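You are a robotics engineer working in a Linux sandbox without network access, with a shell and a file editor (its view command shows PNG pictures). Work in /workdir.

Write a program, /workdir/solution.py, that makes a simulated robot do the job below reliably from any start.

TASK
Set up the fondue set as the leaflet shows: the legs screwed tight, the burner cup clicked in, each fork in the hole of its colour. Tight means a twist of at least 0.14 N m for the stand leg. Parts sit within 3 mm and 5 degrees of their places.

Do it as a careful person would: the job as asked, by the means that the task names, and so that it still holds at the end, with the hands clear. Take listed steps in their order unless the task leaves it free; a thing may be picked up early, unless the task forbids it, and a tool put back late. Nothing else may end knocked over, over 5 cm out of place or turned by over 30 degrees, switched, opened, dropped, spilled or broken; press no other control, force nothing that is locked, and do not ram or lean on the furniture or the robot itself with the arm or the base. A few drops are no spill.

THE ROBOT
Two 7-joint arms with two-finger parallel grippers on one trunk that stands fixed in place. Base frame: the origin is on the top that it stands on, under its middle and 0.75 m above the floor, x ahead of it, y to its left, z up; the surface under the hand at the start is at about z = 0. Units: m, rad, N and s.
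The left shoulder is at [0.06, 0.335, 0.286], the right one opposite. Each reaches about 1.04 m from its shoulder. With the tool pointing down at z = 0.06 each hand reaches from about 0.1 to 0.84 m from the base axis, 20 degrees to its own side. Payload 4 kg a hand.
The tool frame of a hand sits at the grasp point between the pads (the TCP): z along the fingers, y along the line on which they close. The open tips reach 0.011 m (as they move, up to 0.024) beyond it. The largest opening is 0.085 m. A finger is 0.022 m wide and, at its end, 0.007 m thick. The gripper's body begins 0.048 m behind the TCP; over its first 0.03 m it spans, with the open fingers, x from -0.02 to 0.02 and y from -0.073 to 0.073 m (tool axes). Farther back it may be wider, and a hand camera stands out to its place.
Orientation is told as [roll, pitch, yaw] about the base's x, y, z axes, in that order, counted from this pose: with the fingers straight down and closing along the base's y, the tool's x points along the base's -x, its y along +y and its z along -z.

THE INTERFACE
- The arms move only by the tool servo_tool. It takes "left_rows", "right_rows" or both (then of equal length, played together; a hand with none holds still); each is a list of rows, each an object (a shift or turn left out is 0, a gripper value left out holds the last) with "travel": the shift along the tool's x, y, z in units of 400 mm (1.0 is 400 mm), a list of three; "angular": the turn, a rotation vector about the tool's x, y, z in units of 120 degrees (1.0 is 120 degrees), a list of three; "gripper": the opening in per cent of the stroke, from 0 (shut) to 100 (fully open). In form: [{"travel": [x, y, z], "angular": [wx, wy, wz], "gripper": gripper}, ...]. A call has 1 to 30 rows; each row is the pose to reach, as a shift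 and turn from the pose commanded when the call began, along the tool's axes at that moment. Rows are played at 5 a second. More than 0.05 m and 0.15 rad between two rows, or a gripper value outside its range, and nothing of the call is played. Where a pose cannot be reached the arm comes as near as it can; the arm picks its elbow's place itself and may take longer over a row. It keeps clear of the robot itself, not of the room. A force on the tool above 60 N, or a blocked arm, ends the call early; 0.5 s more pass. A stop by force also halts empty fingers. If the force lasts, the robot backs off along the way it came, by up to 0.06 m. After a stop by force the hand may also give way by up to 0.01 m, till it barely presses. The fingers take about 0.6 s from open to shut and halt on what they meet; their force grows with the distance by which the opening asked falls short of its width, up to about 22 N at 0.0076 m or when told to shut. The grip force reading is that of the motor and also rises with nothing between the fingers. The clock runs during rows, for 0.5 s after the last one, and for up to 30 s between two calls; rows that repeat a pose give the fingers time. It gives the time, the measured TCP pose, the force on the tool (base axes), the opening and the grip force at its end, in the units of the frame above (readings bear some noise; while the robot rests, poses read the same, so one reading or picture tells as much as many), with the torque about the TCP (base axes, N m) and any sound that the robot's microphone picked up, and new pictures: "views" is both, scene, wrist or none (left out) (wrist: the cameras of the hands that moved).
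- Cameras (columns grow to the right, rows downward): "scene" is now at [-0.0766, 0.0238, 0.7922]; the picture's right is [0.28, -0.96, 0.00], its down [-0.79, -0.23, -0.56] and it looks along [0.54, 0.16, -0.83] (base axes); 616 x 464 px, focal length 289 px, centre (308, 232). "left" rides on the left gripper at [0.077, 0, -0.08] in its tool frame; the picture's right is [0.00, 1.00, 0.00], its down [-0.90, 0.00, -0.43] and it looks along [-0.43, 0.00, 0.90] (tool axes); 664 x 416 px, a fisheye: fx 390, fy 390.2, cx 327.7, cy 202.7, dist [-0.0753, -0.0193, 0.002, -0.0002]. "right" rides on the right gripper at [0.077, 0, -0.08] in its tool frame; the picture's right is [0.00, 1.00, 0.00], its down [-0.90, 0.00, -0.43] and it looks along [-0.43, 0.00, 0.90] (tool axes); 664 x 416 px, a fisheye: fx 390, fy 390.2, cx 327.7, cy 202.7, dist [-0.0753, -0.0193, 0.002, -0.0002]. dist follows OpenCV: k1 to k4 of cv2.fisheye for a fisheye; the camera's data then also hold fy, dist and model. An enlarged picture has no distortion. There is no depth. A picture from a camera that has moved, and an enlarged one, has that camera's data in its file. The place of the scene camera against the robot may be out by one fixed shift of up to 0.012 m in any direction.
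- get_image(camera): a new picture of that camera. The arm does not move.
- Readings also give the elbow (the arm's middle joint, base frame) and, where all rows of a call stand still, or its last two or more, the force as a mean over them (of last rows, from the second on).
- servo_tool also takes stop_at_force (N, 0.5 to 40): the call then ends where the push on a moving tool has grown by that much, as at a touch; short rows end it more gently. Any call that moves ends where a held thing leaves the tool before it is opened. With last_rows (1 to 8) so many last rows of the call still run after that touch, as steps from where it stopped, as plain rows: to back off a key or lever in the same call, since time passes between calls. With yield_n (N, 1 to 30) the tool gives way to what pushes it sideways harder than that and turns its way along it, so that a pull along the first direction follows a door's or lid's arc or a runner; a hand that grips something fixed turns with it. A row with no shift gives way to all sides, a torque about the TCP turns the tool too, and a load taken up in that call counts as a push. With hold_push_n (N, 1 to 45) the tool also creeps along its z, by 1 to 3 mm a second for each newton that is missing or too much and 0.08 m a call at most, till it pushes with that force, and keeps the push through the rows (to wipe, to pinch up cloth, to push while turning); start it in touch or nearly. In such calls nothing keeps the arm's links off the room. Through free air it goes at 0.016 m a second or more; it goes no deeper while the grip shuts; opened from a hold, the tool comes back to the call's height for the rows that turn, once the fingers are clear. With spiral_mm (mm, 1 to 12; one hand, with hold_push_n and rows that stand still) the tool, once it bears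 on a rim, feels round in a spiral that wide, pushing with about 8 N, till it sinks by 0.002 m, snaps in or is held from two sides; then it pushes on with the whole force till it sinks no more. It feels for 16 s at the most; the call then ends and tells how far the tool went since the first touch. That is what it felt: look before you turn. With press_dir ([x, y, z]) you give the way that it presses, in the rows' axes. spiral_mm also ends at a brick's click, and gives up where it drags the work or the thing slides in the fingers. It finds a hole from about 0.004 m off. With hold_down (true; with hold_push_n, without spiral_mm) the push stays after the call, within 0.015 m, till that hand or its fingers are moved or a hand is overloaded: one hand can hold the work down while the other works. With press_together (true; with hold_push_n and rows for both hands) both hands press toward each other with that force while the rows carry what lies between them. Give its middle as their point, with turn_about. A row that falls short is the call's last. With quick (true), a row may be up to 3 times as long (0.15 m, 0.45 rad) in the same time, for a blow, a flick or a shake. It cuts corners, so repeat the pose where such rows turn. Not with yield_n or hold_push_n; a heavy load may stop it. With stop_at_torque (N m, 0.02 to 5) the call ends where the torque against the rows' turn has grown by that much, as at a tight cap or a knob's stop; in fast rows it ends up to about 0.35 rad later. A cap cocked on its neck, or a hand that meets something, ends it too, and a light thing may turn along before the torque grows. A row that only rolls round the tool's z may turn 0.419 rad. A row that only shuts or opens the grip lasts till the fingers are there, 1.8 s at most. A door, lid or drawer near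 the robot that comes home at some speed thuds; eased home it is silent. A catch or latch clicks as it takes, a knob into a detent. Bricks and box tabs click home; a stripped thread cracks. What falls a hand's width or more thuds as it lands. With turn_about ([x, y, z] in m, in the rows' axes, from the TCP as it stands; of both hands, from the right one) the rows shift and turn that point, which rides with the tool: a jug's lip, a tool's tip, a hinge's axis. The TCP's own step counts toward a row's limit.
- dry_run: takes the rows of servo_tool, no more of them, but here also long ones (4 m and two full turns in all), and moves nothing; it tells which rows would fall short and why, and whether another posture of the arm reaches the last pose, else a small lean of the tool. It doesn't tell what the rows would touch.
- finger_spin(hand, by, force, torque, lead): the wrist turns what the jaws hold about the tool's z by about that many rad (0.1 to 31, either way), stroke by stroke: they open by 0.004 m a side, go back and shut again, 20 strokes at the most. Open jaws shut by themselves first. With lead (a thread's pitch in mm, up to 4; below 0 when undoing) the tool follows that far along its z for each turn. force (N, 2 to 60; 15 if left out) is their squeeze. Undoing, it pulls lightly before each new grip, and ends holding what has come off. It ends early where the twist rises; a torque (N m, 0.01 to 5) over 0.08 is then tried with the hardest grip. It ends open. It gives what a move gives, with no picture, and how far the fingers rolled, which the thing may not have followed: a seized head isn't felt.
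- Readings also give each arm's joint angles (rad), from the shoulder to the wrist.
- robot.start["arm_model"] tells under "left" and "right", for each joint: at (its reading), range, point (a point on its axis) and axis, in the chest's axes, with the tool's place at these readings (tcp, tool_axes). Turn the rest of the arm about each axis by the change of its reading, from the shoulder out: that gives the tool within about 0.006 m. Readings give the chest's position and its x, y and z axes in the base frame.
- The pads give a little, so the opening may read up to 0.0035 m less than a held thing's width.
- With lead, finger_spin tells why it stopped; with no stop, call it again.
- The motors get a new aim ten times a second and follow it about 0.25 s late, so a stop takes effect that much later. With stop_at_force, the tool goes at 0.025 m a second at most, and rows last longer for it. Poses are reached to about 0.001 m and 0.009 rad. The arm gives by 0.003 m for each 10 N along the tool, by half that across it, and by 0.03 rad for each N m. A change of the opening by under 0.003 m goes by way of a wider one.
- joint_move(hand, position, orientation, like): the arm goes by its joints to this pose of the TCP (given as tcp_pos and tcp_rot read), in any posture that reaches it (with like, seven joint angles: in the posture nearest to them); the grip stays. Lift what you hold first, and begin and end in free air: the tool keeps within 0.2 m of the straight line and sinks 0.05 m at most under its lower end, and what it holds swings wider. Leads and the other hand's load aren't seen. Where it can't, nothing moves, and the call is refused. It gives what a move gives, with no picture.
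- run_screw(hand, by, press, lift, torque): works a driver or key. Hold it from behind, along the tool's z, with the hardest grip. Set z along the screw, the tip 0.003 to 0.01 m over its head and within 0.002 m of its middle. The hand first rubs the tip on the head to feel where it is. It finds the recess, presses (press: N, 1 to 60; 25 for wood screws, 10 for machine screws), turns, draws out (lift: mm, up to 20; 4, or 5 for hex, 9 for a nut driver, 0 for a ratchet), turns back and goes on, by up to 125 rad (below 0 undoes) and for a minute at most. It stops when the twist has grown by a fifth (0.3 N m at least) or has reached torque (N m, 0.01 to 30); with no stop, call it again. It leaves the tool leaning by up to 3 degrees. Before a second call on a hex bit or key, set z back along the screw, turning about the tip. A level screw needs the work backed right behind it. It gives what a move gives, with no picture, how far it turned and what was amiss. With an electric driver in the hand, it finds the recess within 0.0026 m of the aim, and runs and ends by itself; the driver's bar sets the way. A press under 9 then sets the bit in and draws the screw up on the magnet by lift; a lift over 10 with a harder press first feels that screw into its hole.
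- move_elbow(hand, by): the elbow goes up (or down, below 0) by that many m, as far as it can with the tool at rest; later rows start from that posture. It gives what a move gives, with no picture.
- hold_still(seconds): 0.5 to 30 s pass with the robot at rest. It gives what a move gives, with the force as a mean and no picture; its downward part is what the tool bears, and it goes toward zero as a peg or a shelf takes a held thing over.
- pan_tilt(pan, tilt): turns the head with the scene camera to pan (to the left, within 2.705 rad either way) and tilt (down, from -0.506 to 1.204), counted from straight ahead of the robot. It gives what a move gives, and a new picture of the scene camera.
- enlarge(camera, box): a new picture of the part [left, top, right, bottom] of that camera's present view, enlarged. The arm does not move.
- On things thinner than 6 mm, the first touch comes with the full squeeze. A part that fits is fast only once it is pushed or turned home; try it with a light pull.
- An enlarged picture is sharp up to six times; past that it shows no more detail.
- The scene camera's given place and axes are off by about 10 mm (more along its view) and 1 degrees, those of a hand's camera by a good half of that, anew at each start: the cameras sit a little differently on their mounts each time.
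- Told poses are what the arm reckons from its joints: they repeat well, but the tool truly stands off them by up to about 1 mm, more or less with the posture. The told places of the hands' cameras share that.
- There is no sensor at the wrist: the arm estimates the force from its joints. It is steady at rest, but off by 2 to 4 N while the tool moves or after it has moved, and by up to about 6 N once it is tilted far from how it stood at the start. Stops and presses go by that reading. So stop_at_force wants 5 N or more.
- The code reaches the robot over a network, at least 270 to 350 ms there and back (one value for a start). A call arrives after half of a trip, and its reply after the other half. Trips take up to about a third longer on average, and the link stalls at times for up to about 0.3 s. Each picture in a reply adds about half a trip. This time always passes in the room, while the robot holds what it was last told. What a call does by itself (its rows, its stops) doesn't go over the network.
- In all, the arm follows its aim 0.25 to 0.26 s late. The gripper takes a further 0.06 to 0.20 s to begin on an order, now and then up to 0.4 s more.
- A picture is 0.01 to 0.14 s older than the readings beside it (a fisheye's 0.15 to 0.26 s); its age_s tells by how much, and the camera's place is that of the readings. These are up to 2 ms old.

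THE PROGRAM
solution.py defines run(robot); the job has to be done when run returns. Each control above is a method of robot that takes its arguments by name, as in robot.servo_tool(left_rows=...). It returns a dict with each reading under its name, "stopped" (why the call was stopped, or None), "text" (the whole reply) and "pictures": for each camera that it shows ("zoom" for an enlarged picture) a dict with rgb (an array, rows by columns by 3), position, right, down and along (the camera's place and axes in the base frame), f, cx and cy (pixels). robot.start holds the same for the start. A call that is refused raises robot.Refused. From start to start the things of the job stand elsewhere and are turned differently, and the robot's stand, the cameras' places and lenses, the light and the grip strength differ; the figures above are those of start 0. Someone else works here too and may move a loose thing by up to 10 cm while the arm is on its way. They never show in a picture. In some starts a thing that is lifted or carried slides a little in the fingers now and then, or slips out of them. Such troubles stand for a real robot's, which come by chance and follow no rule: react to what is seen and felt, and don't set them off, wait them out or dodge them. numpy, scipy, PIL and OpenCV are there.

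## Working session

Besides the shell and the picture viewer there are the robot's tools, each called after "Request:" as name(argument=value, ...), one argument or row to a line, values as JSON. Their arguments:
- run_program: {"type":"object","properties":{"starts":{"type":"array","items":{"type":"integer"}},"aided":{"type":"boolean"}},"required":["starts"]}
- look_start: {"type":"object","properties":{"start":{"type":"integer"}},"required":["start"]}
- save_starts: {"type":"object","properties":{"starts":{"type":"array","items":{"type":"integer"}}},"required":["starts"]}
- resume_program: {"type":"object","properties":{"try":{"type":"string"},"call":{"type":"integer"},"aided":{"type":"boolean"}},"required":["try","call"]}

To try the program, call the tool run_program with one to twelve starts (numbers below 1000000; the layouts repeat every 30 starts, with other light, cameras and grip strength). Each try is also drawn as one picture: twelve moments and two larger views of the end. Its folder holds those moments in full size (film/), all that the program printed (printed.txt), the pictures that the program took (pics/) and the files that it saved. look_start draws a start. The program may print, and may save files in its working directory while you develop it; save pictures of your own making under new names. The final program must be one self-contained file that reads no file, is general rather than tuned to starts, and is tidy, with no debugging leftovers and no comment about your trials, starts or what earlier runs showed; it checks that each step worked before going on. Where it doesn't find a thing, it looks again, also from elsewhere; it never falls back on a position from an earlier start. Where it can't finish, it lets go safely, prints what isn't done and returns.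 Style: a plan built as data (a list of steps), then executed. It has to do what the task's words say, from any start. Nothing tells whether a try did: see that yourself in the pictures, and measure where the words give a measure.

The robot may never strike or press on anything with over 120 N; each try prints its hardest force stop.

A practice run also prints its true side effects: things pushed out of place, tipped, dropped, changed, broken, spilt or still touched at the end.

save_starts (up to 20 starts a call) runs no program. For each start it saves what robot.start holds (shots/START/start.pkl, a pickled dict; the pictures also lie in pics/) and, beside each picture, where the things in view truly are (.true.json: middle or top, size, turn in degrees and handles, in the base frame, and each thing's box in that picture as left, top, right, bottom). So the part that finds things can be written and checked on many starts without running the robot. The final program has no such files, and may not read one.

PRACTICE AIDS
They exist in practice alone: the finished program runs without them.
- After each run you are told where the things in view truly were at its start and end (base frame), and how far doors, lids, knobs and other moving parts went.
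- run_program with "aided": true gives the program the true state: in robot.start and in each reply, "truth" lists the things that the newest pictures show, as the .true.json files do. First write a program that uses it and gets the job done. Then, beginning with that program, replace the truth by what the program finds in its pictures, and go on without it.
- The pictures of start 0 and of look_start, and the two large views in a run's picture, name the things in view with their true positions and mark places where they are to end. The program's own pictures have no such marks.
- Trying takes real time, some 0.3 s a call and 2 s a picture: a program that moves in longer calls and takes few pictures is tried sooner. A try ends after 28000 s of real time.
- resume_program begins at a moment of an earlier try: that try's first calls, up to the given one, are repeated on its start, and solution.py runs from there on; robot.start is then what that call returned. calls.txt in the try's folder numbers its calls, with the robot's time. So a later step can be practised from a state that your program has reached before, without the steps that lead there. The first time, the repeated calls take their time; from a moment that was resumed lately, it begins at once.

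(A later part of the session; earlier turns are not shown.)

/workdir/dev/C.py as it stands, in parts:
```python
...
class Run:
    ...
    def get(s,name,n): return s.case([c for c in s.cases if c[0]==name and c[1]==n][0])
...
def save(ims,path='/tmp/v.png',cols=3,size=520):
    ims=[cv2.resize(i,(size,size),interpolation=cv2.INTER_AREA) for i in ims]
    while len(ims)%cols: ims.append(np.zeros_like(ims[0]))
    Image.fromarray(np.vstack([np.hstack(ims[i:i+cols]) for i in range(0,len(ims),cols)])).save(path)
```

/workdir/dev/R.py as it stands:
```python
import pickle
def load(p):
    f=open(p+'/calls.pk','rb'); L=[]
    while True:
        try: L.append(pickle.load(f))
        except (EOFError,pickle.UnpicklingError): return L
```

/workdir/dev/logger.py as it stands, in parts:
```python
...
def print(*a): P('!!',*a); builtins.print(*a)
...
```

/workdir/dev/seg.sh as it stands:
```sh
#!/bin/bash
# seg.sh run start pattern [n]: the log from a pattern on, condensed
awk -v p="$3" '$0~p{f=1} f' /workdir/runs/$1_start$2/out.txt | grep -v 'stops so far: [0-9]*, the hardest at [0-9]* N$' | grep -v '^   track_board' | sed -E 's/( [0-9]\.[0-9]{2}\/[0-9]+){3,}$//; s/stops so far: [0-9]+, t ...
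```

View /workdir/runs/029_start11/film.png

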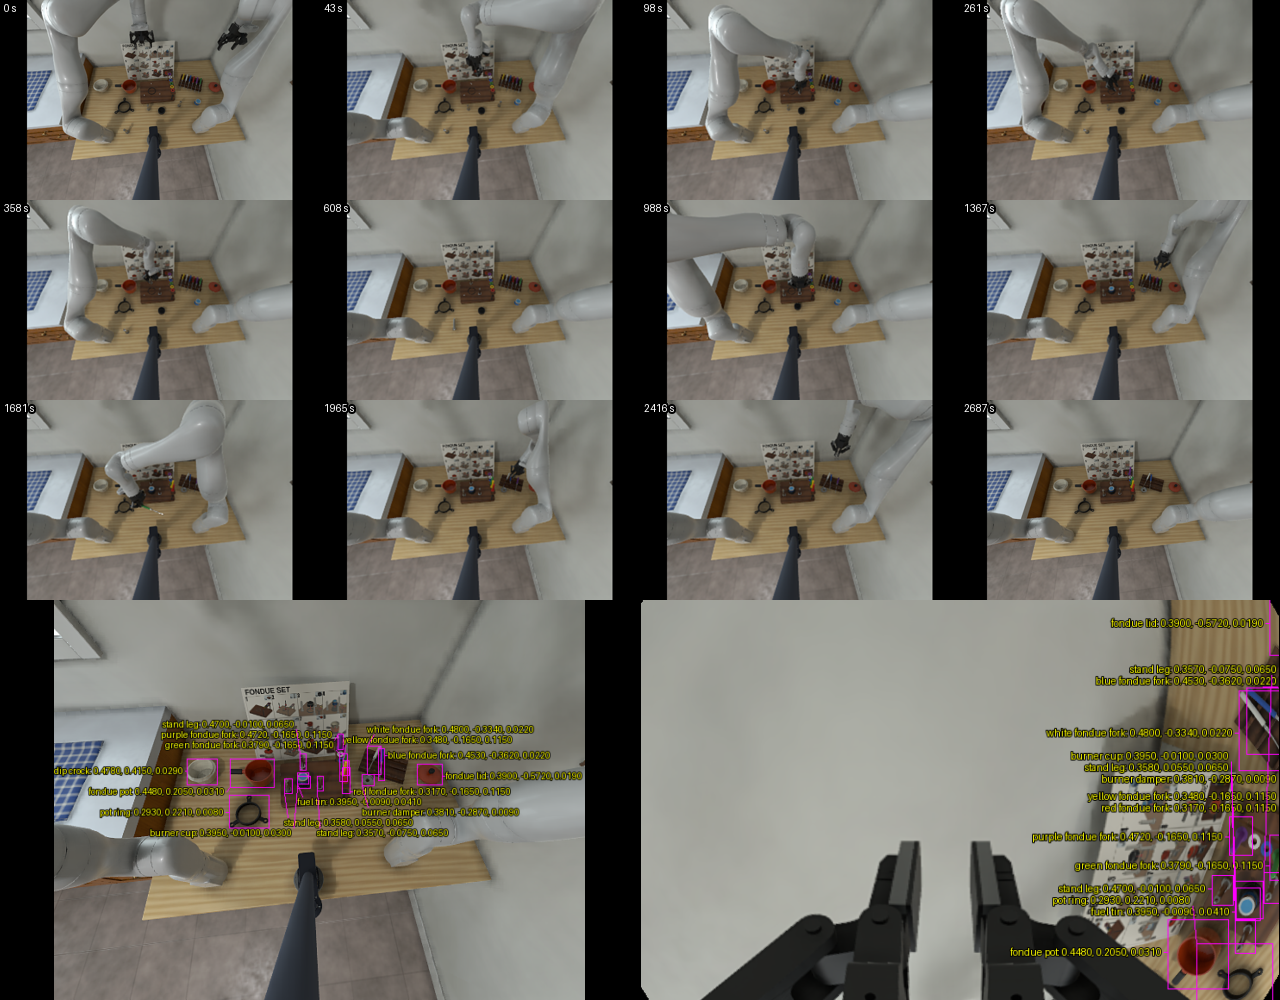

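```bash
cd /workdir/dev; cat > _a.py <<'E'
from C import *
np.set_printoptions(precision=1,suppress=True,linewidth=200)
r=Run('029_start9')
for n in range(316,335):
    c=r.calls[n]; d=c[3]
    if isinstance(d,str) or 'right_opening' not in d: print(n,c[1]); continue
    print(n,c[1],np.array(d['right_tcp_pos'])*1e3,'%.1f'%(d['right_opening']*1e3),d['right_grasp_force'],d.get('heard'),d['stopped'])
ims=[]
for n in sorted(r.files):
    if 316<=n<=333: ims.append(np.array(Image.open(r.files[n]).convert('RGB'))); print(n)
save(ims[:6])
E
python3 _a.py; sed -n 189,300p ../runs/029_start9/out.txt | grep -v track_board | cut -c1-150 | sed -n 12,40p
```

```text
316 servo_tool [ 309.9 -441.    49.9] 68.7 0.0 None None
317 enlarge
318 servo_tool [ 309.  -441.2   50.1] 68.7 0.1 None None
319 servo_tool [ 303.9 -439.    24.5] 68.7 0.1 None None
320 servo_tool [ 304.2 -439.2   24.7] 68.7 0.1 None None
321 servo_tool [ 304.3 -440.    23.7] 68.7 0.0 None None
322 servo_tool [ 304.4 -439.5   23.7] 68.7 0.0 None None
323 servo_tool [ 304.4 -439.4   23.6] 52.4 21.9 None None
324 servo_tool [ 304.7 -439.    38.8] 41.5 0.1 None None
325 servo_tool [ 303.5 -439.9  164.2] 24.1 21.5 None None
326 servo_tool [ 303.4 -439.9  163.8] 24.1 21.6 None None
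327 joint_move [ 300.6 -439.1  280.3] 24.1 22.1 None None
328 enlarge
329 joint_move [ 300.9 -439.1  280.3] 24.1 21.9 None None
330 enlarge
331 joint_move [ 300.9 -439.3  280. ] 24.1 21.8 None None
332 joint_move [ 300.9 -439.3  279.4] 24.1 22.3 None None
333 enlarge
334 joint_move [ 301.  -439.3  279.7] 24.1 22.1 None None
317
328
330
333
   locate #431 damper search 0.81 -> 0.00 None at None cpu 5 0.00/0 0.86/71 0.00/0 0.00/0
   search #437 found [] 0.15/59 0.20/74 0.26/70
   search #437 found [] 0.17/59 0.34/61 0.18/44 0.27/55
   search #437 found [] 0.28/36 0.20/35 0.31/59 0.34/61
   locate #437 damper search 0.00 -> 0.60 err [-62.7 765.3  24.4] lean 79.7/0 at [ 55.0 319.9  32.1] cpu 3 0.36/58 0.29/31 0.14/87 0.43/77
   choose_carry #437 left cost 10.0 tilt 0.41 at [456.1 361.2  31.8] cpu 1.3 
   review #440 0.00 None [damper MOVED None] 0.28/75 0.82/174 0.90/173
   search #448 found [] 0.26/34 0.29/38 0.22/60 0.25/73
   search #448 found [] 0.38/71 0.42/50 0.20/5 0.26/50
   search #448 found [] 0.13/71 0.07/74 0.18/68 0.22/77
   locate #448 damper search 0.00 -> 0.00 None at None cpu 4 0.41/41 0.17/75 0.33/39 0.44/39
   search #458 found [] 0.43/49 0.38/39 0.33/54
   search #458 found [] 0.38/64 0.43/68 0.44/36
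   search #458 found [] 0.30/67 0.38/39
   locate #458 damper search 0.00 -> 0.65 err [ 73.1 657.2  35.9] lean 109.6/0 at [180.0 216.9  47.3] cpu 11 0.05/97 0.59/56 0.12/10 0.05/97
   choose_carry #458 NONE cpu 1.7 
!! Setback (put the damper on the tin): no way was found to take hold of the damper.
   choose_carry #461 NONE cpu 1.5 
   choose_carry #461 NONE cpu 1.5 
   choose_carry #461 NONE cpu 1.5 
!! Setback (put the damper on the tin): no way was found to take hold of the damper.
   choose_carry #463 NONE cpu 1.6 
   choose_carry #463 NONE cpu 1.6 
   choose_carry #463 NONE cpu 1.6 
!! Setback (put the damper on the tin): no way was found to take hold of the damper.
   choose_carry #465 NONE cpu 1.6 
   choose_carry #465 NONE cpu 1.5 
   choose_carry #465 NONE cpu 1.5 
!! Setback (put the damper on the tin): no way was found to take hold of the damper.
```

View /tmp/v.png

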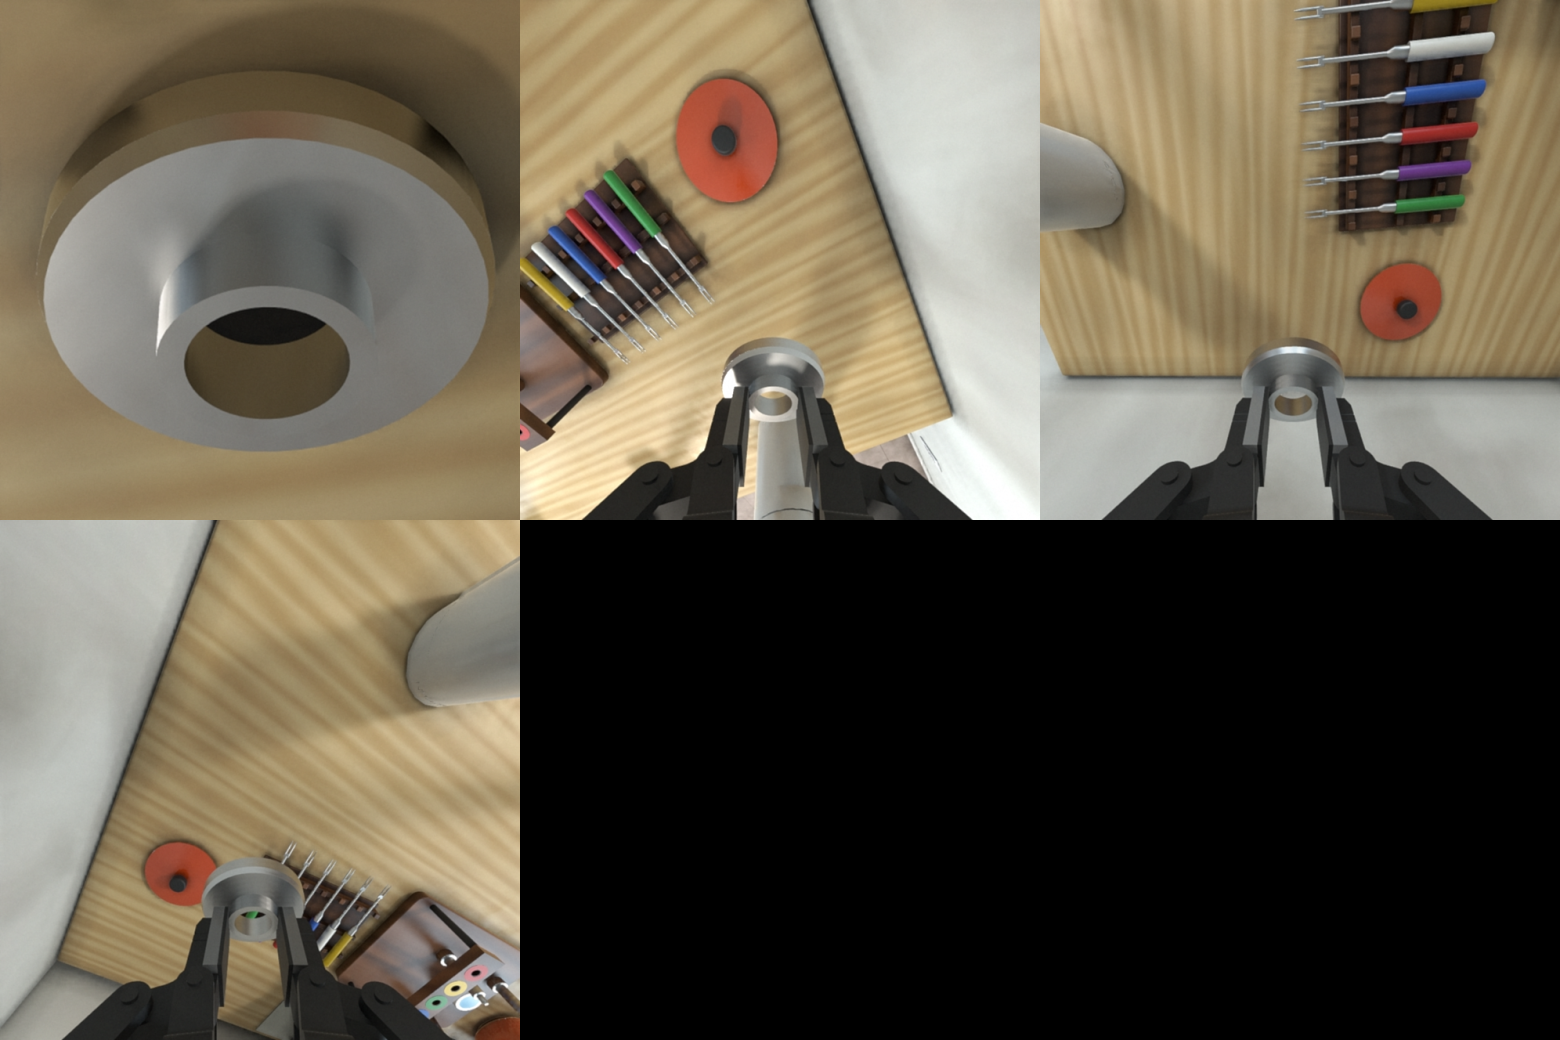

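```bash
cd /workdir; grep -H '^   locate' runs/029_start*/out.txt | grep -v 'None at None' | sed -E 's/runs\/029_start//; s/\/out.txt: +locate//; s/ cpu [0-9]+.*//; s/ search / /' | cut -c1-125; echo; grep -c '^   locate' runs/029_start*/out.txt | tr '\n' ' '
cd dev; cat > _a.py <<'E'
from R import load
import glob, numpy as np
for d in sorted(glob.glob('/workdir/runs/029_start*'))[:12]:
    L=load(d); o=[r[3][h+'_opening'] for r in L[1:] if not isinstance(r[3],str) and 'left_opening' in r[3] for h in('left','right')]
    o=np.array(o)*1e3; print(d[-8:],np.unique(np.round(o[o<5.5],1)))
E
python3 _a.py
```

```text
1 #134 second leg 0.90 -> 0.84 err [0.5 0.6 0.1] lean 0.4/0 at [-199.3  146.8   37.6]
1 #323 burner cup 0.88 -> 0.88 err [0.4 0.3 2.2] lean 1.7/0 at [-151.7  -99.7    9.2]
1 #436 pot ring 0.89 -> 0.86 err [ 0.4  0.1 -0.2] lean 0.0/0 yaw -114.1/-84.0 at [-111.3  185.6    1.8]
1 #495 pot 0.96 -> 0.95 err [ 0.3 -0.6 -0.7] lean 0.3/0 yaw -106.3/-107.0 at [ 34.5 247.5  39.6]
1 #607 red fork 0.76 -> 0.91 err [-1.0  1.1  1.7] lean 91.1/90 at [-185.0 -189.4    7.1]
11 #225 third leg 0.65 -> 0.73 err [-0.1 -0.0 -0.5] lean 92.7/93 at [-277.4  148.3    9.9]
11 #343 burner cup 0.79 -> 0.82 err [-0.4 -0.1 -0.6] lean 2.1/0 at [-145.8  -36.9    6.4]
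11 #456 damper 0.00 -> 0.68 err [151.8 338.8  21.8] lean 68.1/180 at [131.1  62.5  28.1]
11 #474 damper 0.00 -> 0.62 err [166.2 303.2  18.9] lean 99.9/180 at [145.2  26.9  29.1]
11 #549 yellow fork 0.79 -> 0.88 err [ 0.5  0.2 -0.1] lean 90.8/90 at [-197.9   17.2    5.5]
11 #617 green fork 0.93 -> 0.98 err [ 0.4 -0.2  0.6] lean 94.4/93 at [  62.6 -451.5   22.3]
11 #651 green fork 0.79 -> 0.89 err [-0.4  0.8 -1.9] lean 90.0/90 at [-209.5   35.7    4.1]
12 #319 fuel tin 0.00 -> 0.83 err [ 0.6  0.3 -0.2] lean 179.3/180 at [-247.7  -18.8   13.3]
12 #354 fuel tin 0.00 -> 0.90 err [-0.2 -1.3 -1.5] lean 90.5/90 at [-195.3   83.0   20.5]
12 #440 damper 0.00 -> 0.90 err [ 0.0 -0.1 -0.3] lean 35.5/35 at [  97.6 -320.4   15.8]
12 #524 pot 0.00 -> 0.89 err [-0.1 -0.2 -1.9] lean 17.8/18 yaw 69.4/70.0 at [-19.8 131.8  48.4]
12 #733 blue fork 0.91 -> 0.89 err [0.2 0.2 0.4] lean 90.3/90 at [  28.9 -281.0   22.2]
14 #319 fuel tin 0.00 -> 0.81 err [-0.1  0.5 -0.6] lean 90.4/90 at [ 54.6 -42.2  40.3]
14 #432 pot ring 0.87 -> 0.76 err [-0.1  0.1 -0.1] lean 0.3/0 yaw -163.2/107.0 at [-212.6  167.5    1.9]
14 #487 pot 1.00 -> 0.95 err [-0.2  0.4  0.1] lean 0.8/0 yaw -134.2/-134.0 at [ 60.5 263.7  40.2]
14 #600 red fork 0.98 -> 0.89 err [ 1.6 -0.3  2.6] lean 88.2/87 at [  80.3 -371.6   26.6]
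15 #308 burner cup 0.85 -> 0.78 err [0.9 1.6 1.1] lean 1.8/0 at [-132.6 -192.6    8.1]
15 #401 damper 0.00 -> 0.79 err [-0.4  1.4  2.0] lean 18.0/16 at [ 5.5 -3.0 61.1]
15 #460 pot ring 0.93 -> 0.86 err [-0.2  0.2  1.6] lean 0.6/0 yaw 70.7/101.0 at [-62.2 202.1   3.4]
15 #542 crock 0.88 -> 0.87 err [-1.0  0.5  1.6] lean 1.0/0 at [-154.3  399.6   45.6]
15 #763 white fork 0.91 -> 0.89 err [ 0.7 -0.1 -0.7] lean 91.0/90 at [  55.3 -271.6   20.8]
15 #788 white fork 0.96 -> 0.96 err [ 0.3  0.5 -0.9] lean 91.3/90 at [  52.7 -270.9   20.4]
15 #813 white fork 0.90 -> 0.90 err [ 1.1  0.7 -1.0] lean 90.7/90 at [  51.5 -265.7   20.6]
17 #297 burner cup 0.89 -> 0.87 err [ 0.1 -0.6 -0.1] lean 1.7/0 at [-161.4  -46.7    6.9]
17 #440 pot 0.98 -> 0.97 err [-0.4 -0.3 -0.6] lean 0.4/0 yaw 146.5/147.0 at [116.9 301.3  39.7]
17 #529 lid 0.00 -> 0.99 err [ 0.1  0.0 -0.6] lean 9.4/9 at [  4.5   8.0 194.4]
17 #681 blue fork 0.71 -> 0.88 err [-2.5 -0.4 -4.5] lean 101.0/102 at [-130.7 -137.7   14.7]
18 #312 fuel tin 0.85 -> 0.86 err [ 1.0 -2.0  0.1] lean 7.5/0 at [   8.5 -498.1   24.5]
18 #426 damper 0.92 -> 0.92 err [-0.1 -0.8 -1.3] lean 2.6/0 at [  90.6 -552.8    0.5]
18 #541 crock 0.00 -> 0.83 err [ 0.1 -0.1  0.5] lean 0.8/0 at [  0.0   0.7 164.5]
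18 #763 white fork 0.94 -> 0.92 err [ 0.0  0.6 -1.2] lean 84.4/85 at [  52.2 -238.7   18.8]
20 #138 second leg 0.75 -> 0.76 err [-1.0 -0.4  0.8] lean 93.4/93 at [-281.1  258.0   11.4]
20 #253 green fork 0.93 -> 0.89 err [ 0.6 -1.2  2.7] lean 91.3/90 at [  14.3 -441.6   24.0]
20 #317 green fork 0.66 -> 0.84 err [ 0.1 -0.9 -0.3] lean 90.3/90 at [  7.8 386.1   5.5]
21 #370 pot ring 0.84 -> 0.81 err [0.3 0.1 0.6] lean 1.0/0 yaw -36.7/113.0 at [-83.3 224.2   2.8]
21 #425 pot 0.99 -> 0.98 err [ 0.0 -0.1  0.1] lean 0.6/0 yaw 106.5/107.0 at [162.4 333.5  40.9]
21 #483 crock 0.91 -> 0.88 err [0.2 0.3 0.8] lean 0.0/0 at [-81.3 425.1  44.8]
21 #565 red fork 0.93 -> 0.90 err [ 1.2 -1.8 -4.8] lean 86.0/90 at [  45.9 -330.5   19.3]
4 #218 third leg 0.78 -> 0.86 err [-1.1  0.2 -3.1] lean 92.6/93 at [-412.4  -42.3    7.3]
4 #257 third leg 0.00 -> 0.67 err [-0.6  0.7 -3.1] lean 93.2/93 at [ 14.1 288.5   7.4]
4 #381 burner cup 0.87 -> 0.84 err [ 0.1  0.6 -0.6] lean 0.4/0 at [-122.0 -345.9    6.4]
4 #483 damper 0.58 -> 0.82 err [-0.7  0.3  2.2] lean 7.9/8 at [  36.4 -240.8    7.1]
4 #542 pot ring 0.90 -> 0.86 err [-0.5  0.6 -0.7] lean 0.1/0 yaw -146.4/123.0 at [-217.9  220.0    1.3]
4 #563 pot ring 0.86 -> 0.87 err [-0.1 -0.3 -0.3] lean 0.3/0 yaw 89.9/120.0 at [-314.9  208.8    1.6]
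4 #771 green fork 0.92 -> 0.91 err [ 1.5 -0.4 -1.8] lean 92.6/93 at [  85.3 -439.7   21.9]
6 #339 damper 0.84 -> 0.83 err [-0.6 -0.2 -0.3] lean 1.5/0 at [-230.1 -403.3    1.5]
6 #395 pot ring 0.00 -> 0.82 err [ 0.6 -0.3  1.6] lean 14.4/14 yaw -72.3/-162.0 at [-83.4 110.0  15.2]
6 #450 pot 0.98 -> 0.97 err [-0.3  0.6 -1.0] lean 0.7/0 yaw 84.0/84.0 at [ 43.9 176.9  39.3]
6 #512 crock 0.95 -> 0.90 err [ 0.3 -0.4  0.1] lean 0.1/0 at [-63.5 396.5  44.1]
6 #752 purple fork 0.81 -> 0.94 err [ 0.9  0.1 -1.3] lean 102.3/102 at [  91.1 -243.4   17.2]
9 #398 damper 0.00 -> 0.61 err [-471.9  332.1 -592.1] lean 61.0/67 at [-337.3  -40.8   69.4]
9 #437 damper 0.00 -> 0.60 err [-62.7 765.3  24.4] lean 79.7/0 at [ 55.0 319.9  32.1]
9 #458 damper 0.00 -> 0.65 err [ 73.1 657.2  35.9] lean 109.6/0 at [180.0 216.9  47.3]
9 #630 white fork 0.97 -> 0.95 err [ 0.6 -0.1 -1.0] lean 90.1/90 at [  25.8 -259.3   20.9]
9 #657 white fork 0.92 -> 0.94 err [ 0.4  0.3 -1.6] lean 89.8/90 at [   0.9 -255.5   20.5]
9 #690 white fork 0.79 -> 0.93 err [ 1.4  0.4 -2.6] lean 90.2/90 at [-188.7  -40.5    3.3]

runs/029_start1/out.txt:5 runs/029_start11/out.txt:10 runs/029_start12/out.txt:5 runs/029_start14/out.txt:4 runs/029_start15/out.txt:7 runs/029_start17/out.txt:4 runs/029_start18/out.txt:4 runs/029_start20/out.txt:3 runs/029_start21/out.txt:4 runs/029_start4/out.txt:8 runs/029_start6/out.txt:5 runs/029_start9/out.txt:18 9_start1 [0.  4.  4.4 5.3]
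_start11 [0.]
_start12 [0.  4.1 4.4 5.1 5.4]
_start14 [0.  4.2 4.6 4.9]
_start15 [0.  3.1 3.5 4.7 5.1]
_start17 [0.  4.5 4.8]
_start18 [0.  5.3]
_start20 [0.]
_start21 [0.  3.5 4.9]
9_start4 [0.  4.  4.8]
9_start6 [0.  4.  4.4 4.8]
9_start9 [0.  4.1]
```

```bash
cd /workdir; dev/seg.sh 029 11 'INJECT green' 60 | cut -c1-150
```

```text
  INJECT green fork lift #605 at [  76.8 -452.2  119.6] lean 87
!! SB: the green fork has slipped from the fingers.
   search #617 found ['green fork'] 0.93/91 0.93/91
   locate #617 green fork search 0.93 -> 0.98 err [ 0.4 -0.2  0.6] lean 94.4/93 at [  62.6 -451.5   22.3]
   choose_carry #617 NONE
   choose_carry #617 right cost 4.9 tilt 0.20 at [ 345.1 -423.3   31.4]
   review #620 0.92 err [-0.9  0.3  0.6] lean 94.4/93 
   pinpoint #622 True [ 0.0 -2.2 -0.7 -0.6  0.1 -0.0] err [-1.6  0.7 -0.6] lean 93.8/93 0.90/86
   take #628 hold 8 opening 13.3 slant 1.44 
   way_out [0.0 0.0 0.0]
   choose_spot #632 lean 92 tool 0.16 at [210.8  67.8  26.7] 
   in_hand #638 [-0.9 -0.5 -0.5  0.1  0.3 -0.1] err [-0.1 -0.7 -1.5] lean 91.8/92 0.87/60 0.85/60
 # 640 servo_tool 1688.7 stopped in row 20 (right hand): force
   lower #640 short 3.4 F [ 0.0 -0.6  1.5] 
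   search #651 found ['green fork'] 0.92/92 0.92/92
   locate #651 green fork search 0.79 -> 0.89 err [-0.4  0.8 -1.9] lean 90.0/90 at [-209.5   35.7    4.1]
   choose_carry #651 right cost 2.4 tilt 0.38 at [124.7 -77.5   4.1]
   review #657 0.89 err [-1.0 -0.8 -1.9] lean 90.0/90  0.88/95 0.89/95
   pinpoint #659 True [-0.2  1.2  0.1  0.2  0.1  0.0] err [-1.0 -0.7 -1.0] lean 90.1/90 0.91/95
   take #665 hold 0 opening 13.3 slant 1.19 
   way_out [0.0 0.0 0.0]
   in_hand #674 [ 0.2  0.4  0.3 -0.2 -0.3 -0.4] err [-0.0 -0.1 -1.6] lean 0.3/0 0.86/92 0.83/92
   in_hand #677 [-0.2  0.0  0.1 -0.0  0.1 -0.1] err [-0.3  0.0 -1.3] lean 0.2/0 0.80/92 0.86/92
 # 681 servo_tool 1779.2 stopped in row 30 (right hand): force
   lower #681 short -1.7 F [ 2.9 -1.1  1.5] 
   sits #685 True [-1.0  0.6 -1.1  0.1  0.2  0.1] err [-0.5  0.3 -1.8] lean 0.3/0 0.94/77 0.92/77
== put the blue fork into its hole #685 t 1782.8
   choose_carry #685 right cost 5.4 tilt 0.33 at [ 372.6 -328.0   22.0]
   review #689 0.80 err [ 0.9 -1.1 -0.0] lean 90.0/90 
   pinpoint #691 True [ 0.5 -1.1 -0.5 -0.3 -0.1 -0.0] err [ 0.5 -0.6 -0.6] lean 89.7/90 0.83/92
 # 693 servo_tool 1801.4 stopped in row 6 (right hand): force
!! SB: the fingers met something on their way to the blue fork.
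   choose_carry #694 right cost 8.9 tilt 0.33 at [ 371.4 -327.0   20.9]
   review #699 0.84 err [ 0.9 -0.5 -0.6] lean 89.7/90 
   pinpoint #701 True [ 0.2  0.6  0.1 -0.0 -0.1  0.0] err [ 1.1 -0.6  0.0] lean 89.7/90 0.83/103
 # 703 servo_tool 1826.4 stopped in row 6 (right hand): force
!! SB: the fingers met something on their way to the blue fork.
   choose_carry #707 NONE
   choose_carry #707 right cost 3.6 tilt 0.33 at [ 372.2 -328.4   21.5]
   review #711 0.78 err [ 1.5 -1.0  0.0] lean 89.7/90 
   pinpoint #713 True [ 0.3 -1.0 -0.9 -0.2  0.0  0.0] err [ 0.7 -0.5 -0.6] lean 89.4/90 0.81/93
 # 715 servo_tool 1859.5 stopped in row 6 (right hand): force
!! SB: the fingers met something on their way to the blue fork.
   choose_carry #719 right cost 8.9 tilt 0.33 at [ 370.9 -329.2   20.5]
   review #724 0.83 err [ 1.2 -0.8 -0.6] lean 89.4/90 
   pinpoint #726 True [ 0.4  0.6  0.0  0.0 -0.2 -0.0] err [ 1.3 -0.7 -0.0] lean 89.4/90 0.83/103
 # 728 servo_tool 1893.9 stopped in row 5 (right hand): force
!! SB: the fingers met something on their way to the blue fork.
   choose_carry #732 NONE
   choose_carry #732 right cost 3.6 tilt 0.33 at [ 371.7 -329.8   21.1]
   review #736 0.61 err [ 1.1 -1.1 -0.0] lean 90.0/90  0.83/103 0.84/103
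   pinpoint #738 True [ 0.3 -1.1 -0.7 -0.4 -0.0  0.0] err [ 0.5 -0.6 -0.5] lean 89.6/90 0.81/93
 # 740 servo_tool 1926.3 stopped in row 6 (right hand): force
!! SB: the fingers met something on their way to the blue fork.
   choose_carry #744 right cost 5.1 tilt 0.46 at [ 370.9 -330.7   20.9]
   review #748 0.79 err [ 0.9 -0.0 -0.0] lean 90.0/90 
   choose_carry #748 right cost 8.9 tilt 0.33 at [ 371.3 -331.1   22.0]
   review #753 0.84 err [ 0.9 -0.5 -0.0] lean 90.0/90 
   pinpoint #755 True [-0.3  0.4  0.1 -0.0  0.3  0.0] err [ 1.1 -0.3  0.5] lean 90.0/90 0.71/103
 # 757 servo_tool 1968.7 stopped in row 5 (right hand): force
```

```bash
cd /workdir; dev/seg.sh 029 18 '== put the purple' 34 | cut -c1-150;  dev/seg.sh 029 20 'INJECT green' 24 | cut -c1-150
```

```text
== put the purple fork into its hole #823 t 1970.3
   choose_carry #823 right cost 3.1 tilt 0.41 at [ 310.3 -263.2   22.0]
   review #827 0.70 err [-0.4  0.4 -0.0] lean 90.0/90 [purple fork MOVED [-25.1   3.7   0.0]] 0.61/95 0.81/95
   choose_carry #827 right cost 2.9 tilt 0.41 at [ 285.2 -259.5   22.0]
   review #830 0.76 err [ 0.2  0.4 -0.0] lean 90.0/90  0.86/95 0.84/95
   pinpoint #832 True [-0.9 -0.4  0.3 -0.4  0.3  0.0] err [ 0.5 -0.1  0.2] lean 89.6/90 0.83/95
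 # 834 servo_tool 1993.3 stopped in row 6 (right hand): force
!! SB: the fingers met something on their way to the purple fork.
   choose_carry #835 right cost 3.0 tilt 0.38 at [ 286.1 -260.4   21.6]
   review #838 0.83 err [ 0.5 -0.0  0.2] lean 89.6/90  0.84/95 0.83/95
   pinpoint #840 True [-0.8 -1.1  0.2 -0.4  0.4  0.0] err [ 0.7 -0.3 -0.2] lean 89.2/90 0.89/94
 # 842 servo_tool 2009.2 stopped in row 6 (right hand): force
!! SB: the fingers met something on their way to the purple fork.
   choose_carry #845 right cost 3.1 tilt 0.41 at [ 286.3 -260.8   20.5]
   review #848 0.88 err [ 1.2  0.1 -0.2] lean 89.2/90  0.88/95 0.88/95
   pinpoint #850 True [-0.5  0.0  0.7 -0.0  0.3  0.0] err [ 1.8 -0.0 -0.1] lean 89.2/90 0.84/94
 # 852 servo_tool 2031.8 stopped in row 6 (right hand): force
!! SB: the fingers met something on their way to the purple fork.
   choose_carry #855 right cost 3.7 tilt 0.25 at [ 286.4 -260.5   20.6]
   review #858 0.79 err [ 1.3  0.1 -0.1] lean 89.2/90  0.79/97 0.79/97
   pinpoint #860 True [-1.0  0.0  0.4 -0.1  0.4  0.0] err [ 1.7 -0.3  0.1] lean 89.1/90 0.86/95
 # 862 servo_tool 2054.9 stopped in row 6 (right hand): force
!! SB: the fingers met something on their way to the purple fork.
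   choose_carry #865 right cost 3.7 tilt 0.20 at [ 286.3 -260.7   20.6]
   review #868 0.80 err [1.3 0.5 0.1] lean 89.1/90  0.80/98 0.80/98
   pinpoint #870 True [-1.2 -0.2  0.2 -0.1  0.4  0.0] err [ 1.5 -0.1  0.0] lean 89.0/90 0.84/95
 # 882 REFUSED joint_move was refused: it found no way there; nothing moved
   in_hand #888 [-0.3  0.5 -1.3  0.7  0.3  0.1] err [-0.2  1.0 -0.9] lean 0.7/1 0.70/94 0.80/94
   in_hand #891 [ 0.1  0.7 -0.6  0.6 -0.0 -0.1] err [ 0.5  0.7 -1.1] lean 0.8/0 0.76/93 0.81/93
 # 895 servo_tool 2122.8 stopped in row 30 (right hand): force
   lower #895 short -1.9 F [ 2.0 -3.9  1.6] 
   sits #899 True [ 0.5  1.3 -1.4  0.0 -0.3  0.0] err [ 0.6  1.4 -1.0] lean 0.3/0 0.79/80 0.96/80
== look the set over #899 t 2126.9
   sits #905 True [-0.7 -1.8 -0.6  0.2  0.2  0.0] err [ 0.9  1.1 -1.6] lean 0.3/0 0.96/73
  INJECT green fork lift #242 at [  22.8 -454.6  118.1] lean 83
!! SB: the green fork has slipped from the fingers.
   search #253 found ['green fork']
   locate #253 green fork search 0.93 -> 0.89 err [ 0.6 -1.2  2.7] lean 91.3/90 at [  14.3 -441.6   24.0]
   choose_carry #253 NONE
   choose_carry #253 right cost 6.5 tilt 0.38 at [ 242.5 -431.6   26.7]
   review #257 0.85 err [-0.1 -1.2  2.7] lean 91.3/90 
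   pinpoint #259 True [ 0.4 -2.8 -0.0 -0.2 -0.0 -0.0] err [-0.1 -0.8  0.1] lean 91.1/90 0.74/91
 # 261 servo_tool 648.7 stopped in row 5 (right hand): force
!! SB: the fingers met something on their way to the green fork.
   choose_carry #268 NONE
   choose_carry #268 right cost 5.1 tilt 0.38 at [ 241.7 -431.4   23.9]
   review #273 0.88 err [-0.0 -0.0  0.1] lean 91.1/90 
   pinpoint #275 True [ 0.0 -0.5  0.4 -0.1  0.0 -0.0] err [ 0.4  0.0 -0.2] lean 91.0/90 0.75/91
 # 277 servo_tool 691.9 stopped in row 5 (right hand): force
!! SB: the fingers met something on their way to the green fork.
   choose_carry #282 NONE
   choose_carry #282 right cost 3.7 tilt 0.15 at [ 240.9 -435.6   23.4]
   review #286 0.91 err [ 0.6 -0.9 -0.2] lean 91.0/90 
   pinpoint #288 True [-0.4 -0.2  0.1 -0.1  0.1 -0.0] err [ 0.7 -1.1 -0.3] lean 90.9/90 0.80/99
   take #294 hold 0 opening 13.1 slant 1.59 
   way_out [0.0 0.0 0.0]
   choose_spot #298 lean 132 tool 0.72 at [354.2 342.6  47.4] 
   in_hand #304 [-0.7 -2.8  0.1 -1.7  0.2 -0.2] err [ 0.4  1.0 -0.3] lean 130.4/131 0.78/82 0.73/90
```

```bash
cd /workdir; grep -H 'fork MOVED' runs/02[4-9]_start*/out.txt | sed -E 's/runs\///; s/\/out.txt: +review//; s/err \[[^]]*\] lean [0-9.\/]*//; s/( [0-9]\.[0-9]{2}\/[0-9]+)+$//' | cut -c1-170 | head -50; echo; grep -H 'MOVED' runs/02[4-6]_start*/out.txt | grep -v fork | sed -E 's/runs\///; s/\/out.txt: +review//; s/err \[[^]]*\] lean [0-9.\/]*//; s/( [0-9]\.[0-9]{2}\/[0-9]+)+$//' | cut -c1-110 | head -40
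```

```text
027_start1 #560 0.92  [yellow fork MOVED None]
027_start9 #293 0.81  [yellow fork MOVED None] [white fork MOVED [ 0.4 -8.8  0.0]]
027_start9 #341 0.79  [yellow fork MOVED None]
028_start10 #321 0.90  [purple fork MOVED [ 0.7 -6.9  0.0]]
028_start13 #1066 0.71  [white fork MOVED [ 7.1 -0.4  0.0]]
028_start13 #1124 0.55  [white fork MOVED [-11.0   1.8   0.0]]
028_start16 #741 0.85  [blue fork MOVED [-1.4  7.5  0.0]]
028_start27 #644 0.77  [white fork MOVED [-0.0 -9.6  0.0]]
028_start27 #670 0.96  [yellow fork MOVED [ -3.8 -13.9   0.0]]
028_start27 #768 0.92  [blue fork MOVED [-3.2  7.1  0.0]]
028_start27 #942 0.00 None [green fork MOVED None]
028_start27 #1001 0.84  [green fork MOVED [-0.6 -1.3  6.0]]
028_start27 #1021 0.00 None [green fork MOVED None]
028_start27 #1053 0.00 None [green fork MOVED None]
028_start27 #1065 0.00 None [green fork MOVED None]
028_start27 #1128 0.00 None [green fork MOVED None]
028_start27 #1141 0.00 None [green fork MOVED None]
028_start3 #654 0.95  [purple fork MOVED [-0.4 10.2  0.0]]
028_start3 #932 0.00 None [purple fork MOVED None]
028_start7 #299 0.94  [green fork MOVED [ 18.0 -12.4   0.0]] [blue fork MOVED [ 25.8 -15.4   0.0]] [white fork MOVED None]
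028_start7 #401 0.95  [purple fork MOVED [ 20.9 -14.0   0.0]]
028_start7 #490 0.00 None [purple fork MOVED None]
028_start8 #1038 0.74  [white fork MOVED [105.7  80.9 -32.8]]
029_start11 #490 0.86  [white fork MOVED [29.6  6.1  0.0]]
029_start11 #525 0.93  [blue fork MOVED [  5.2 -17.2   0.0]]
029_start11 #594 0.79  [white fork MOVED [3.2 5.9 0.0]]
029_start11 #787 0.00 None [white fork MOVED None]
029_start11 #792 0.00 None [white fork MOVED None]
029_start11 #797 0.00 None [white fork MOVED None]
029_start11 #802 0.00 None [white fork MOVED None]
029_start11 #807 0.00 None [white fork MOVED None]
029_start11 #812 0.00 None [white fork MOVED None]
029_start11 #817 0.00 None [white fork MOVED None]
029_start11 #822 0.00 None [white fork MOVED None]
029_start11 #827 0.00 None [white fork MOVED None]
029_start11 #832 0.00 None [white fork MOVED None]
029_start11 #837 0.00 None [white fork MOVED None]
029_start11 #842 0.00 None [white fork MOVED None]
029_start11 #849 0.00 None [white fork MOVED None]
029_start11 #854 0.00 None [white fork MOVED None]
029_start11 #859 0.00 None [white fork MOVED None]
029_start11 #864 0.00 None [white fork MOVED None]
029_start11 #869 0.00 None [white fork MOVED None]
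029_start11 #874 0.00 None [white fork MOVED None]
029_start11 #884 0.00 None [white fork MOVED None]
029_start11 #889 0.00 None [white fork MOVED None]
029_start11 #894 0.00 None [white fork MOVED None]
029_start11 #899 0.00 None [white fork MOVED None]
029_start11 #904 0.00 None [white fork MOVED None]
029_start11 #909 0.00 None [white fork MOVED None]

024_start11 #245 0.84  [burner cup MOVED [-69.3   0.5   0.0]]
024_start13 #421 0.00 None [pot MOVED None]
025_start21 #297 0.92  [fuel tin MOVED [-39.3  80.8   0.0]]
025_start3 #455 0.70  [lid MOVED [-57.8  78.2   0.0]]
025_start6 #182 0.75  [pot ring MOVED None]
026_start125 #325 0.92  [fuel tin MOVED [-16.1  91.0   0.0]]
026_start128 #177 0.70  [crock MOVED None]
026_start128 #188 0.69  [crock MOVED None]
026_start128 #199 0.70  [crock MOVED None]
026_start128 #210 0.68  [crock MOVED None]
```

```bash
cd /workdir/dev; cp -r ../src src_029; grep -n 'spent\|CRADLE\|racked' ../src/*.py t3.py t4.py mock.py J.py C.py | cut -c1-170; cat t3.py; cat t4.py
```

```text
../src/b_parts.py:227:CRADLE = [box((-0.02, 0.02), (-0.022, -0.018), (0.043, 0.18))]     # a fork's share of its rack, in the fork's frame
../src/b_parts.py:228:CRADLE += [box((-0.02, 0.02), (-0.022, -0.006), (z, z + 0.008)) for z in (0.05, 0.107, 0.147)]
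../src/b_parts.py:229:CRADLE += [box((x, x + 0.008), (-0.022, 0.004), (z, z + 0.008)) for x in (-0.02, 0.012) for z in (0.05, 0.147)]
../src/b_parts.py:249:        racked = self.kind in FORKS and not self.fallen and self.pose[2, 1] > 0.95 and self.pose[2, 3] > 0.015
../src/b_parts.py:250:        return [solid.at(self.pose) for solid in self.kind.solids + (CRADLE if racked else [])]
../src/f_bench.py:12:        self.spent = []     # where forks have lain, and their rack may still be
../src/f_bench.py:16:        rack = self.spent if any(part.fallen for part in self.parts) else []
../src/g_job.py:251:            self.bench.spent += part.solids()[len(part.kind.solids):]
../src/g_job.py:363:        obstacles = Obstacles(bench.solids() + bench.room + bench.spent)
# kinematic run with vision stubbed by truth
import os,sys,time,pickle; os.environ['OUTTXT']='/tmp/out%s.txt'%sys.argv[1]; os.environ['CALLS']='/tmp/calls.pk'; os.environ['CASES']='/tmp/cases.pk'
sys.path.insert(0,'/workdir/dev'); from mock import Mock; from lay import things
exec(open('/workdir/solution.py').read())
KN={'stand leg':LEG,'burner cup':CUP,'fuel tin':TIN,'burner damper':DAMPER,'pot ring':RING,'fondue pot':POT,'dip crock':CROCK,'fondue lid':LID}
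src=open('/workdir/dev/S.py').read(); exec(src[src.index('def truth_pose'):src.index('STARTS')])
class M(Mock):
    def finger_spin(s,**k): s.t+=120; r=s.reply('rose to the torque',''); r['fingers rolled']=25; return r
    def servo_tool(s,**k):
        job=JOB[0]; h='left' if 'left_rows' in k else 'right'; rows=k[h+'_rows']
        if k.get('stop_at_force')==TOUCH:
            n=len(rows); step=np.linalg.norm(rows[0]['travel'])*.4; k[h+'_rows']=rows[:n-round(.006/step)]
        r=Mock.servo_tool(s,**k); r['heard']='snap'
        if rows[-1].get('gripper')==0: s.op[h]=r[h+'_opening']=CUR[0].width
        r[h+'_grasp_force']=30; r[h+'_elbow']=[0,0,0]
        if 'stop_at_torque' in k: r['stopped']='torque'
        return r
CUR=[None]; _r=Job.reach
def reach(self,part,choose): r=_r(self,part,choose); CUR[0]=r[1]; return r
Job.reach=reach
_np=Job.nip
Job.nip=lambda *a:_np(*a) or True
def fb(self,pic):
    t=[t for t in T if t['name']=='fondue base'][0]; self.board.pose=shift(t['centre'][0],t['centre'][1]+.0425); self.room=room(self.board.pose); self.leaflet.pose=self.board.pose@shift(.13,-.03); return True
def search(self,pic,parts):
    L=[truth_pose(t) for t in T if t['name'] in KN or 'fondue fork' in t['name']]
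    for p in self.parts:
        m=[x for x in L if x[0] is p.kind]
        if p.pose is None:
            if m: p.pose=m[0][1]; p.sure=1
            else: p.pose=shift(.3,5+len(p.name)); p.sure=1; P('missing',p.name)
        if m: L[:]=[x for x in L if x is not m[0]]
def sits(self,pics,part,place,leeway): part.fitted=True; part.pose=part.kind.turned_like(self.board.pose@place,part.pose); return True
def rh(s,p): s.holes=dict(zip(FORKS,HOLES)); return True
Bench.read_holes=rh
Bench.calibrate=lambda s,p:True; Bench.search=search; Bench.review=lambda *a:None; Bench.pinpoint=lambda *a:True
Bench.in_hand=lambda s,p,part,held:held; Bench.track_board=lambda s,p:s.board.pose; Bench.sits=sits
for s in map(int,sys.argv[2:]):
    T=things(s); start=pickle.load(open(f'/workdir/shots/{s}/start.pkl','rb')); m=M(globals(),start); t0=time.process_time(); P('#### start',s)
    builtins.print('start',s,len(T),end=': '); run(m); builtins.print('   t %.0f calls %d cpu %.0f'%(m.t,m.n,time.process_time()-t0),flush=True)
# kinematic test of picking fallen parts. usage: t4.py tag seed count names(comma)|all
import sys; args=sys.argv[:]; sys.argv=[args[0],args[1]]
exec(open('/workdir/dev/t3.py').read())
LEANS={'burner cup':(90,180),'fuel tin':(90,180),'damper':(149,180),'pot ring':(180,),'crock':(70,),'pot':(86,),'first leg':(93.6,),'third leg':(93.6,),'red fork':(90,),'purple fork':(90,),'lid':(147,)}
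TIP={CUP:(70,108),TIN:(50,130),DAMPER:(76,76),RING:(80,80),CROCK:(55,100),POT:(55,100),LID:(70,70)}
SIDE={CUP:90,TIN:90,CROCK:70,POT:86}
EV=[]; FLOOR=[None]
def locate(self,pics,part,near): part.pose=FLOOR[0]; part.sure=1
Bench.locate=locate
_s0=Bench.search
Bench.search=lambda self,pic,parts: _s0(self,pic,parts) if FLOOR[0] is None else None
_lg=Job.let_go
def lg(self):
    load=self.load; pose=load.hand.pose@load.held; k=load.part.kind; a=np.degrees(lean(pose)); EV.append('down %.0f (tool %.2f)'%(a,np.pi-lean(load.hand.pose)))
    b=90 if k not in TIP else 0 if a<TIP[k][0] else SIDE.get(k,180) if a<TIP[k][1] else 180
    ax=unit(np.cross(Z,pose[:3,2])+1e-9*X); mid=k.points(pose).mean(0)*[1,1,0]
    FLOOR[0]=shift(*mid)@k.laid(turn(ax,np.radians(b-a))@pose)
    return _lg(self)
Job.let_go=lg
_pk=Job.take
def pk(self,part,goals):
    h=_pk(self,part,goals); EV.append('take(%s %s tilt %.2f slant %.2f)'%(h.name[0],[id(x) for x in [part.kind.hold,*part.kind.spares]].index(id(self.load.hold)),np.pi-lean(h.pose),np.arccos(-self.load.held[2,2]))); return h
Job.take=pk
rng=np.random.default_rng(int(args[2]))
for _ in range(int(args[3])):
  for name,leans in LEANS.items():
    if args[4]!='all' and name not in args[4].split(','): continue
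    for ln in leans:
        s=int(rng.integers(30)); T=things(s); start=pickle.load(open(f'/workdir/shots/{s}/start.pkl','rb')); m=M(globals(),start); FLOOR[0]=None; EV.clear()
        job=Job(m,PLAN); job.do(PLAN[0]); b=job.bench; step=[st for st in PLAN if st.part==name][0]; part=job.parts[name]; k=part.kind
        for st in PLAN[1:PLAN.index(step)]:
            p=job.parts[st.part]; p.pose=b.board.pose@job.place(st); p.fitted=True
        if k is LEG:
            for p in b.parts:
                if p.kind is LEG and p is not part and not p.fitted: p.pose=shift(.3,5)
        old=part.pose[:3,3]*[1,1,0]; there=(b.board.pose@job.place(step))[:3,3]*[1,1,0]; ob=Obstacles(b.solids(part)+b.room)
        for tries in range(999):
            at=old+rng.uniform(0,1)*(there-old)+rng.normal(0,.04,3)*[1,1,0]
            if (np.abs(apply(inverse(b.board.pose),at)[:2]-[0,-.0425])<[.108,.142]).all(): at[2]=BOARD_TOP
            pose=shift(*at)@k.laid(turn(Z,rng.uniform(0,6.3))@turn(X,np.radians(ln))@turn(Z,rng.uniform(0,6.3) if k is not POT else rng.uniform(0,3.1)))
            if ob.gaps(carried(pose,k.balls())).min()>0.0005: break
        FLOOR[0]=pose; part.pose=pose; part.lose(True); t0=time.process_time(); tt=m.t
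        _p=builtins.print; said=[]; print=lambda *a:said.append(a[0].split(':')[1][:45])
        if len(args)>5 and args[5] not in f'{s} {name} {ln}': continue
        try: job.do(step); res='OK'
        except Hopeless as e: res='FAIL '+str(e)
        _p(s,name,ln,np.round(apply(inverse(b.board.pose),at)*1e3),res,'|',' '.join(EV),said[:2],'t %.0f cpu %.0f'%(m.t-tt,time.process_time()-t0),flush=True)
```

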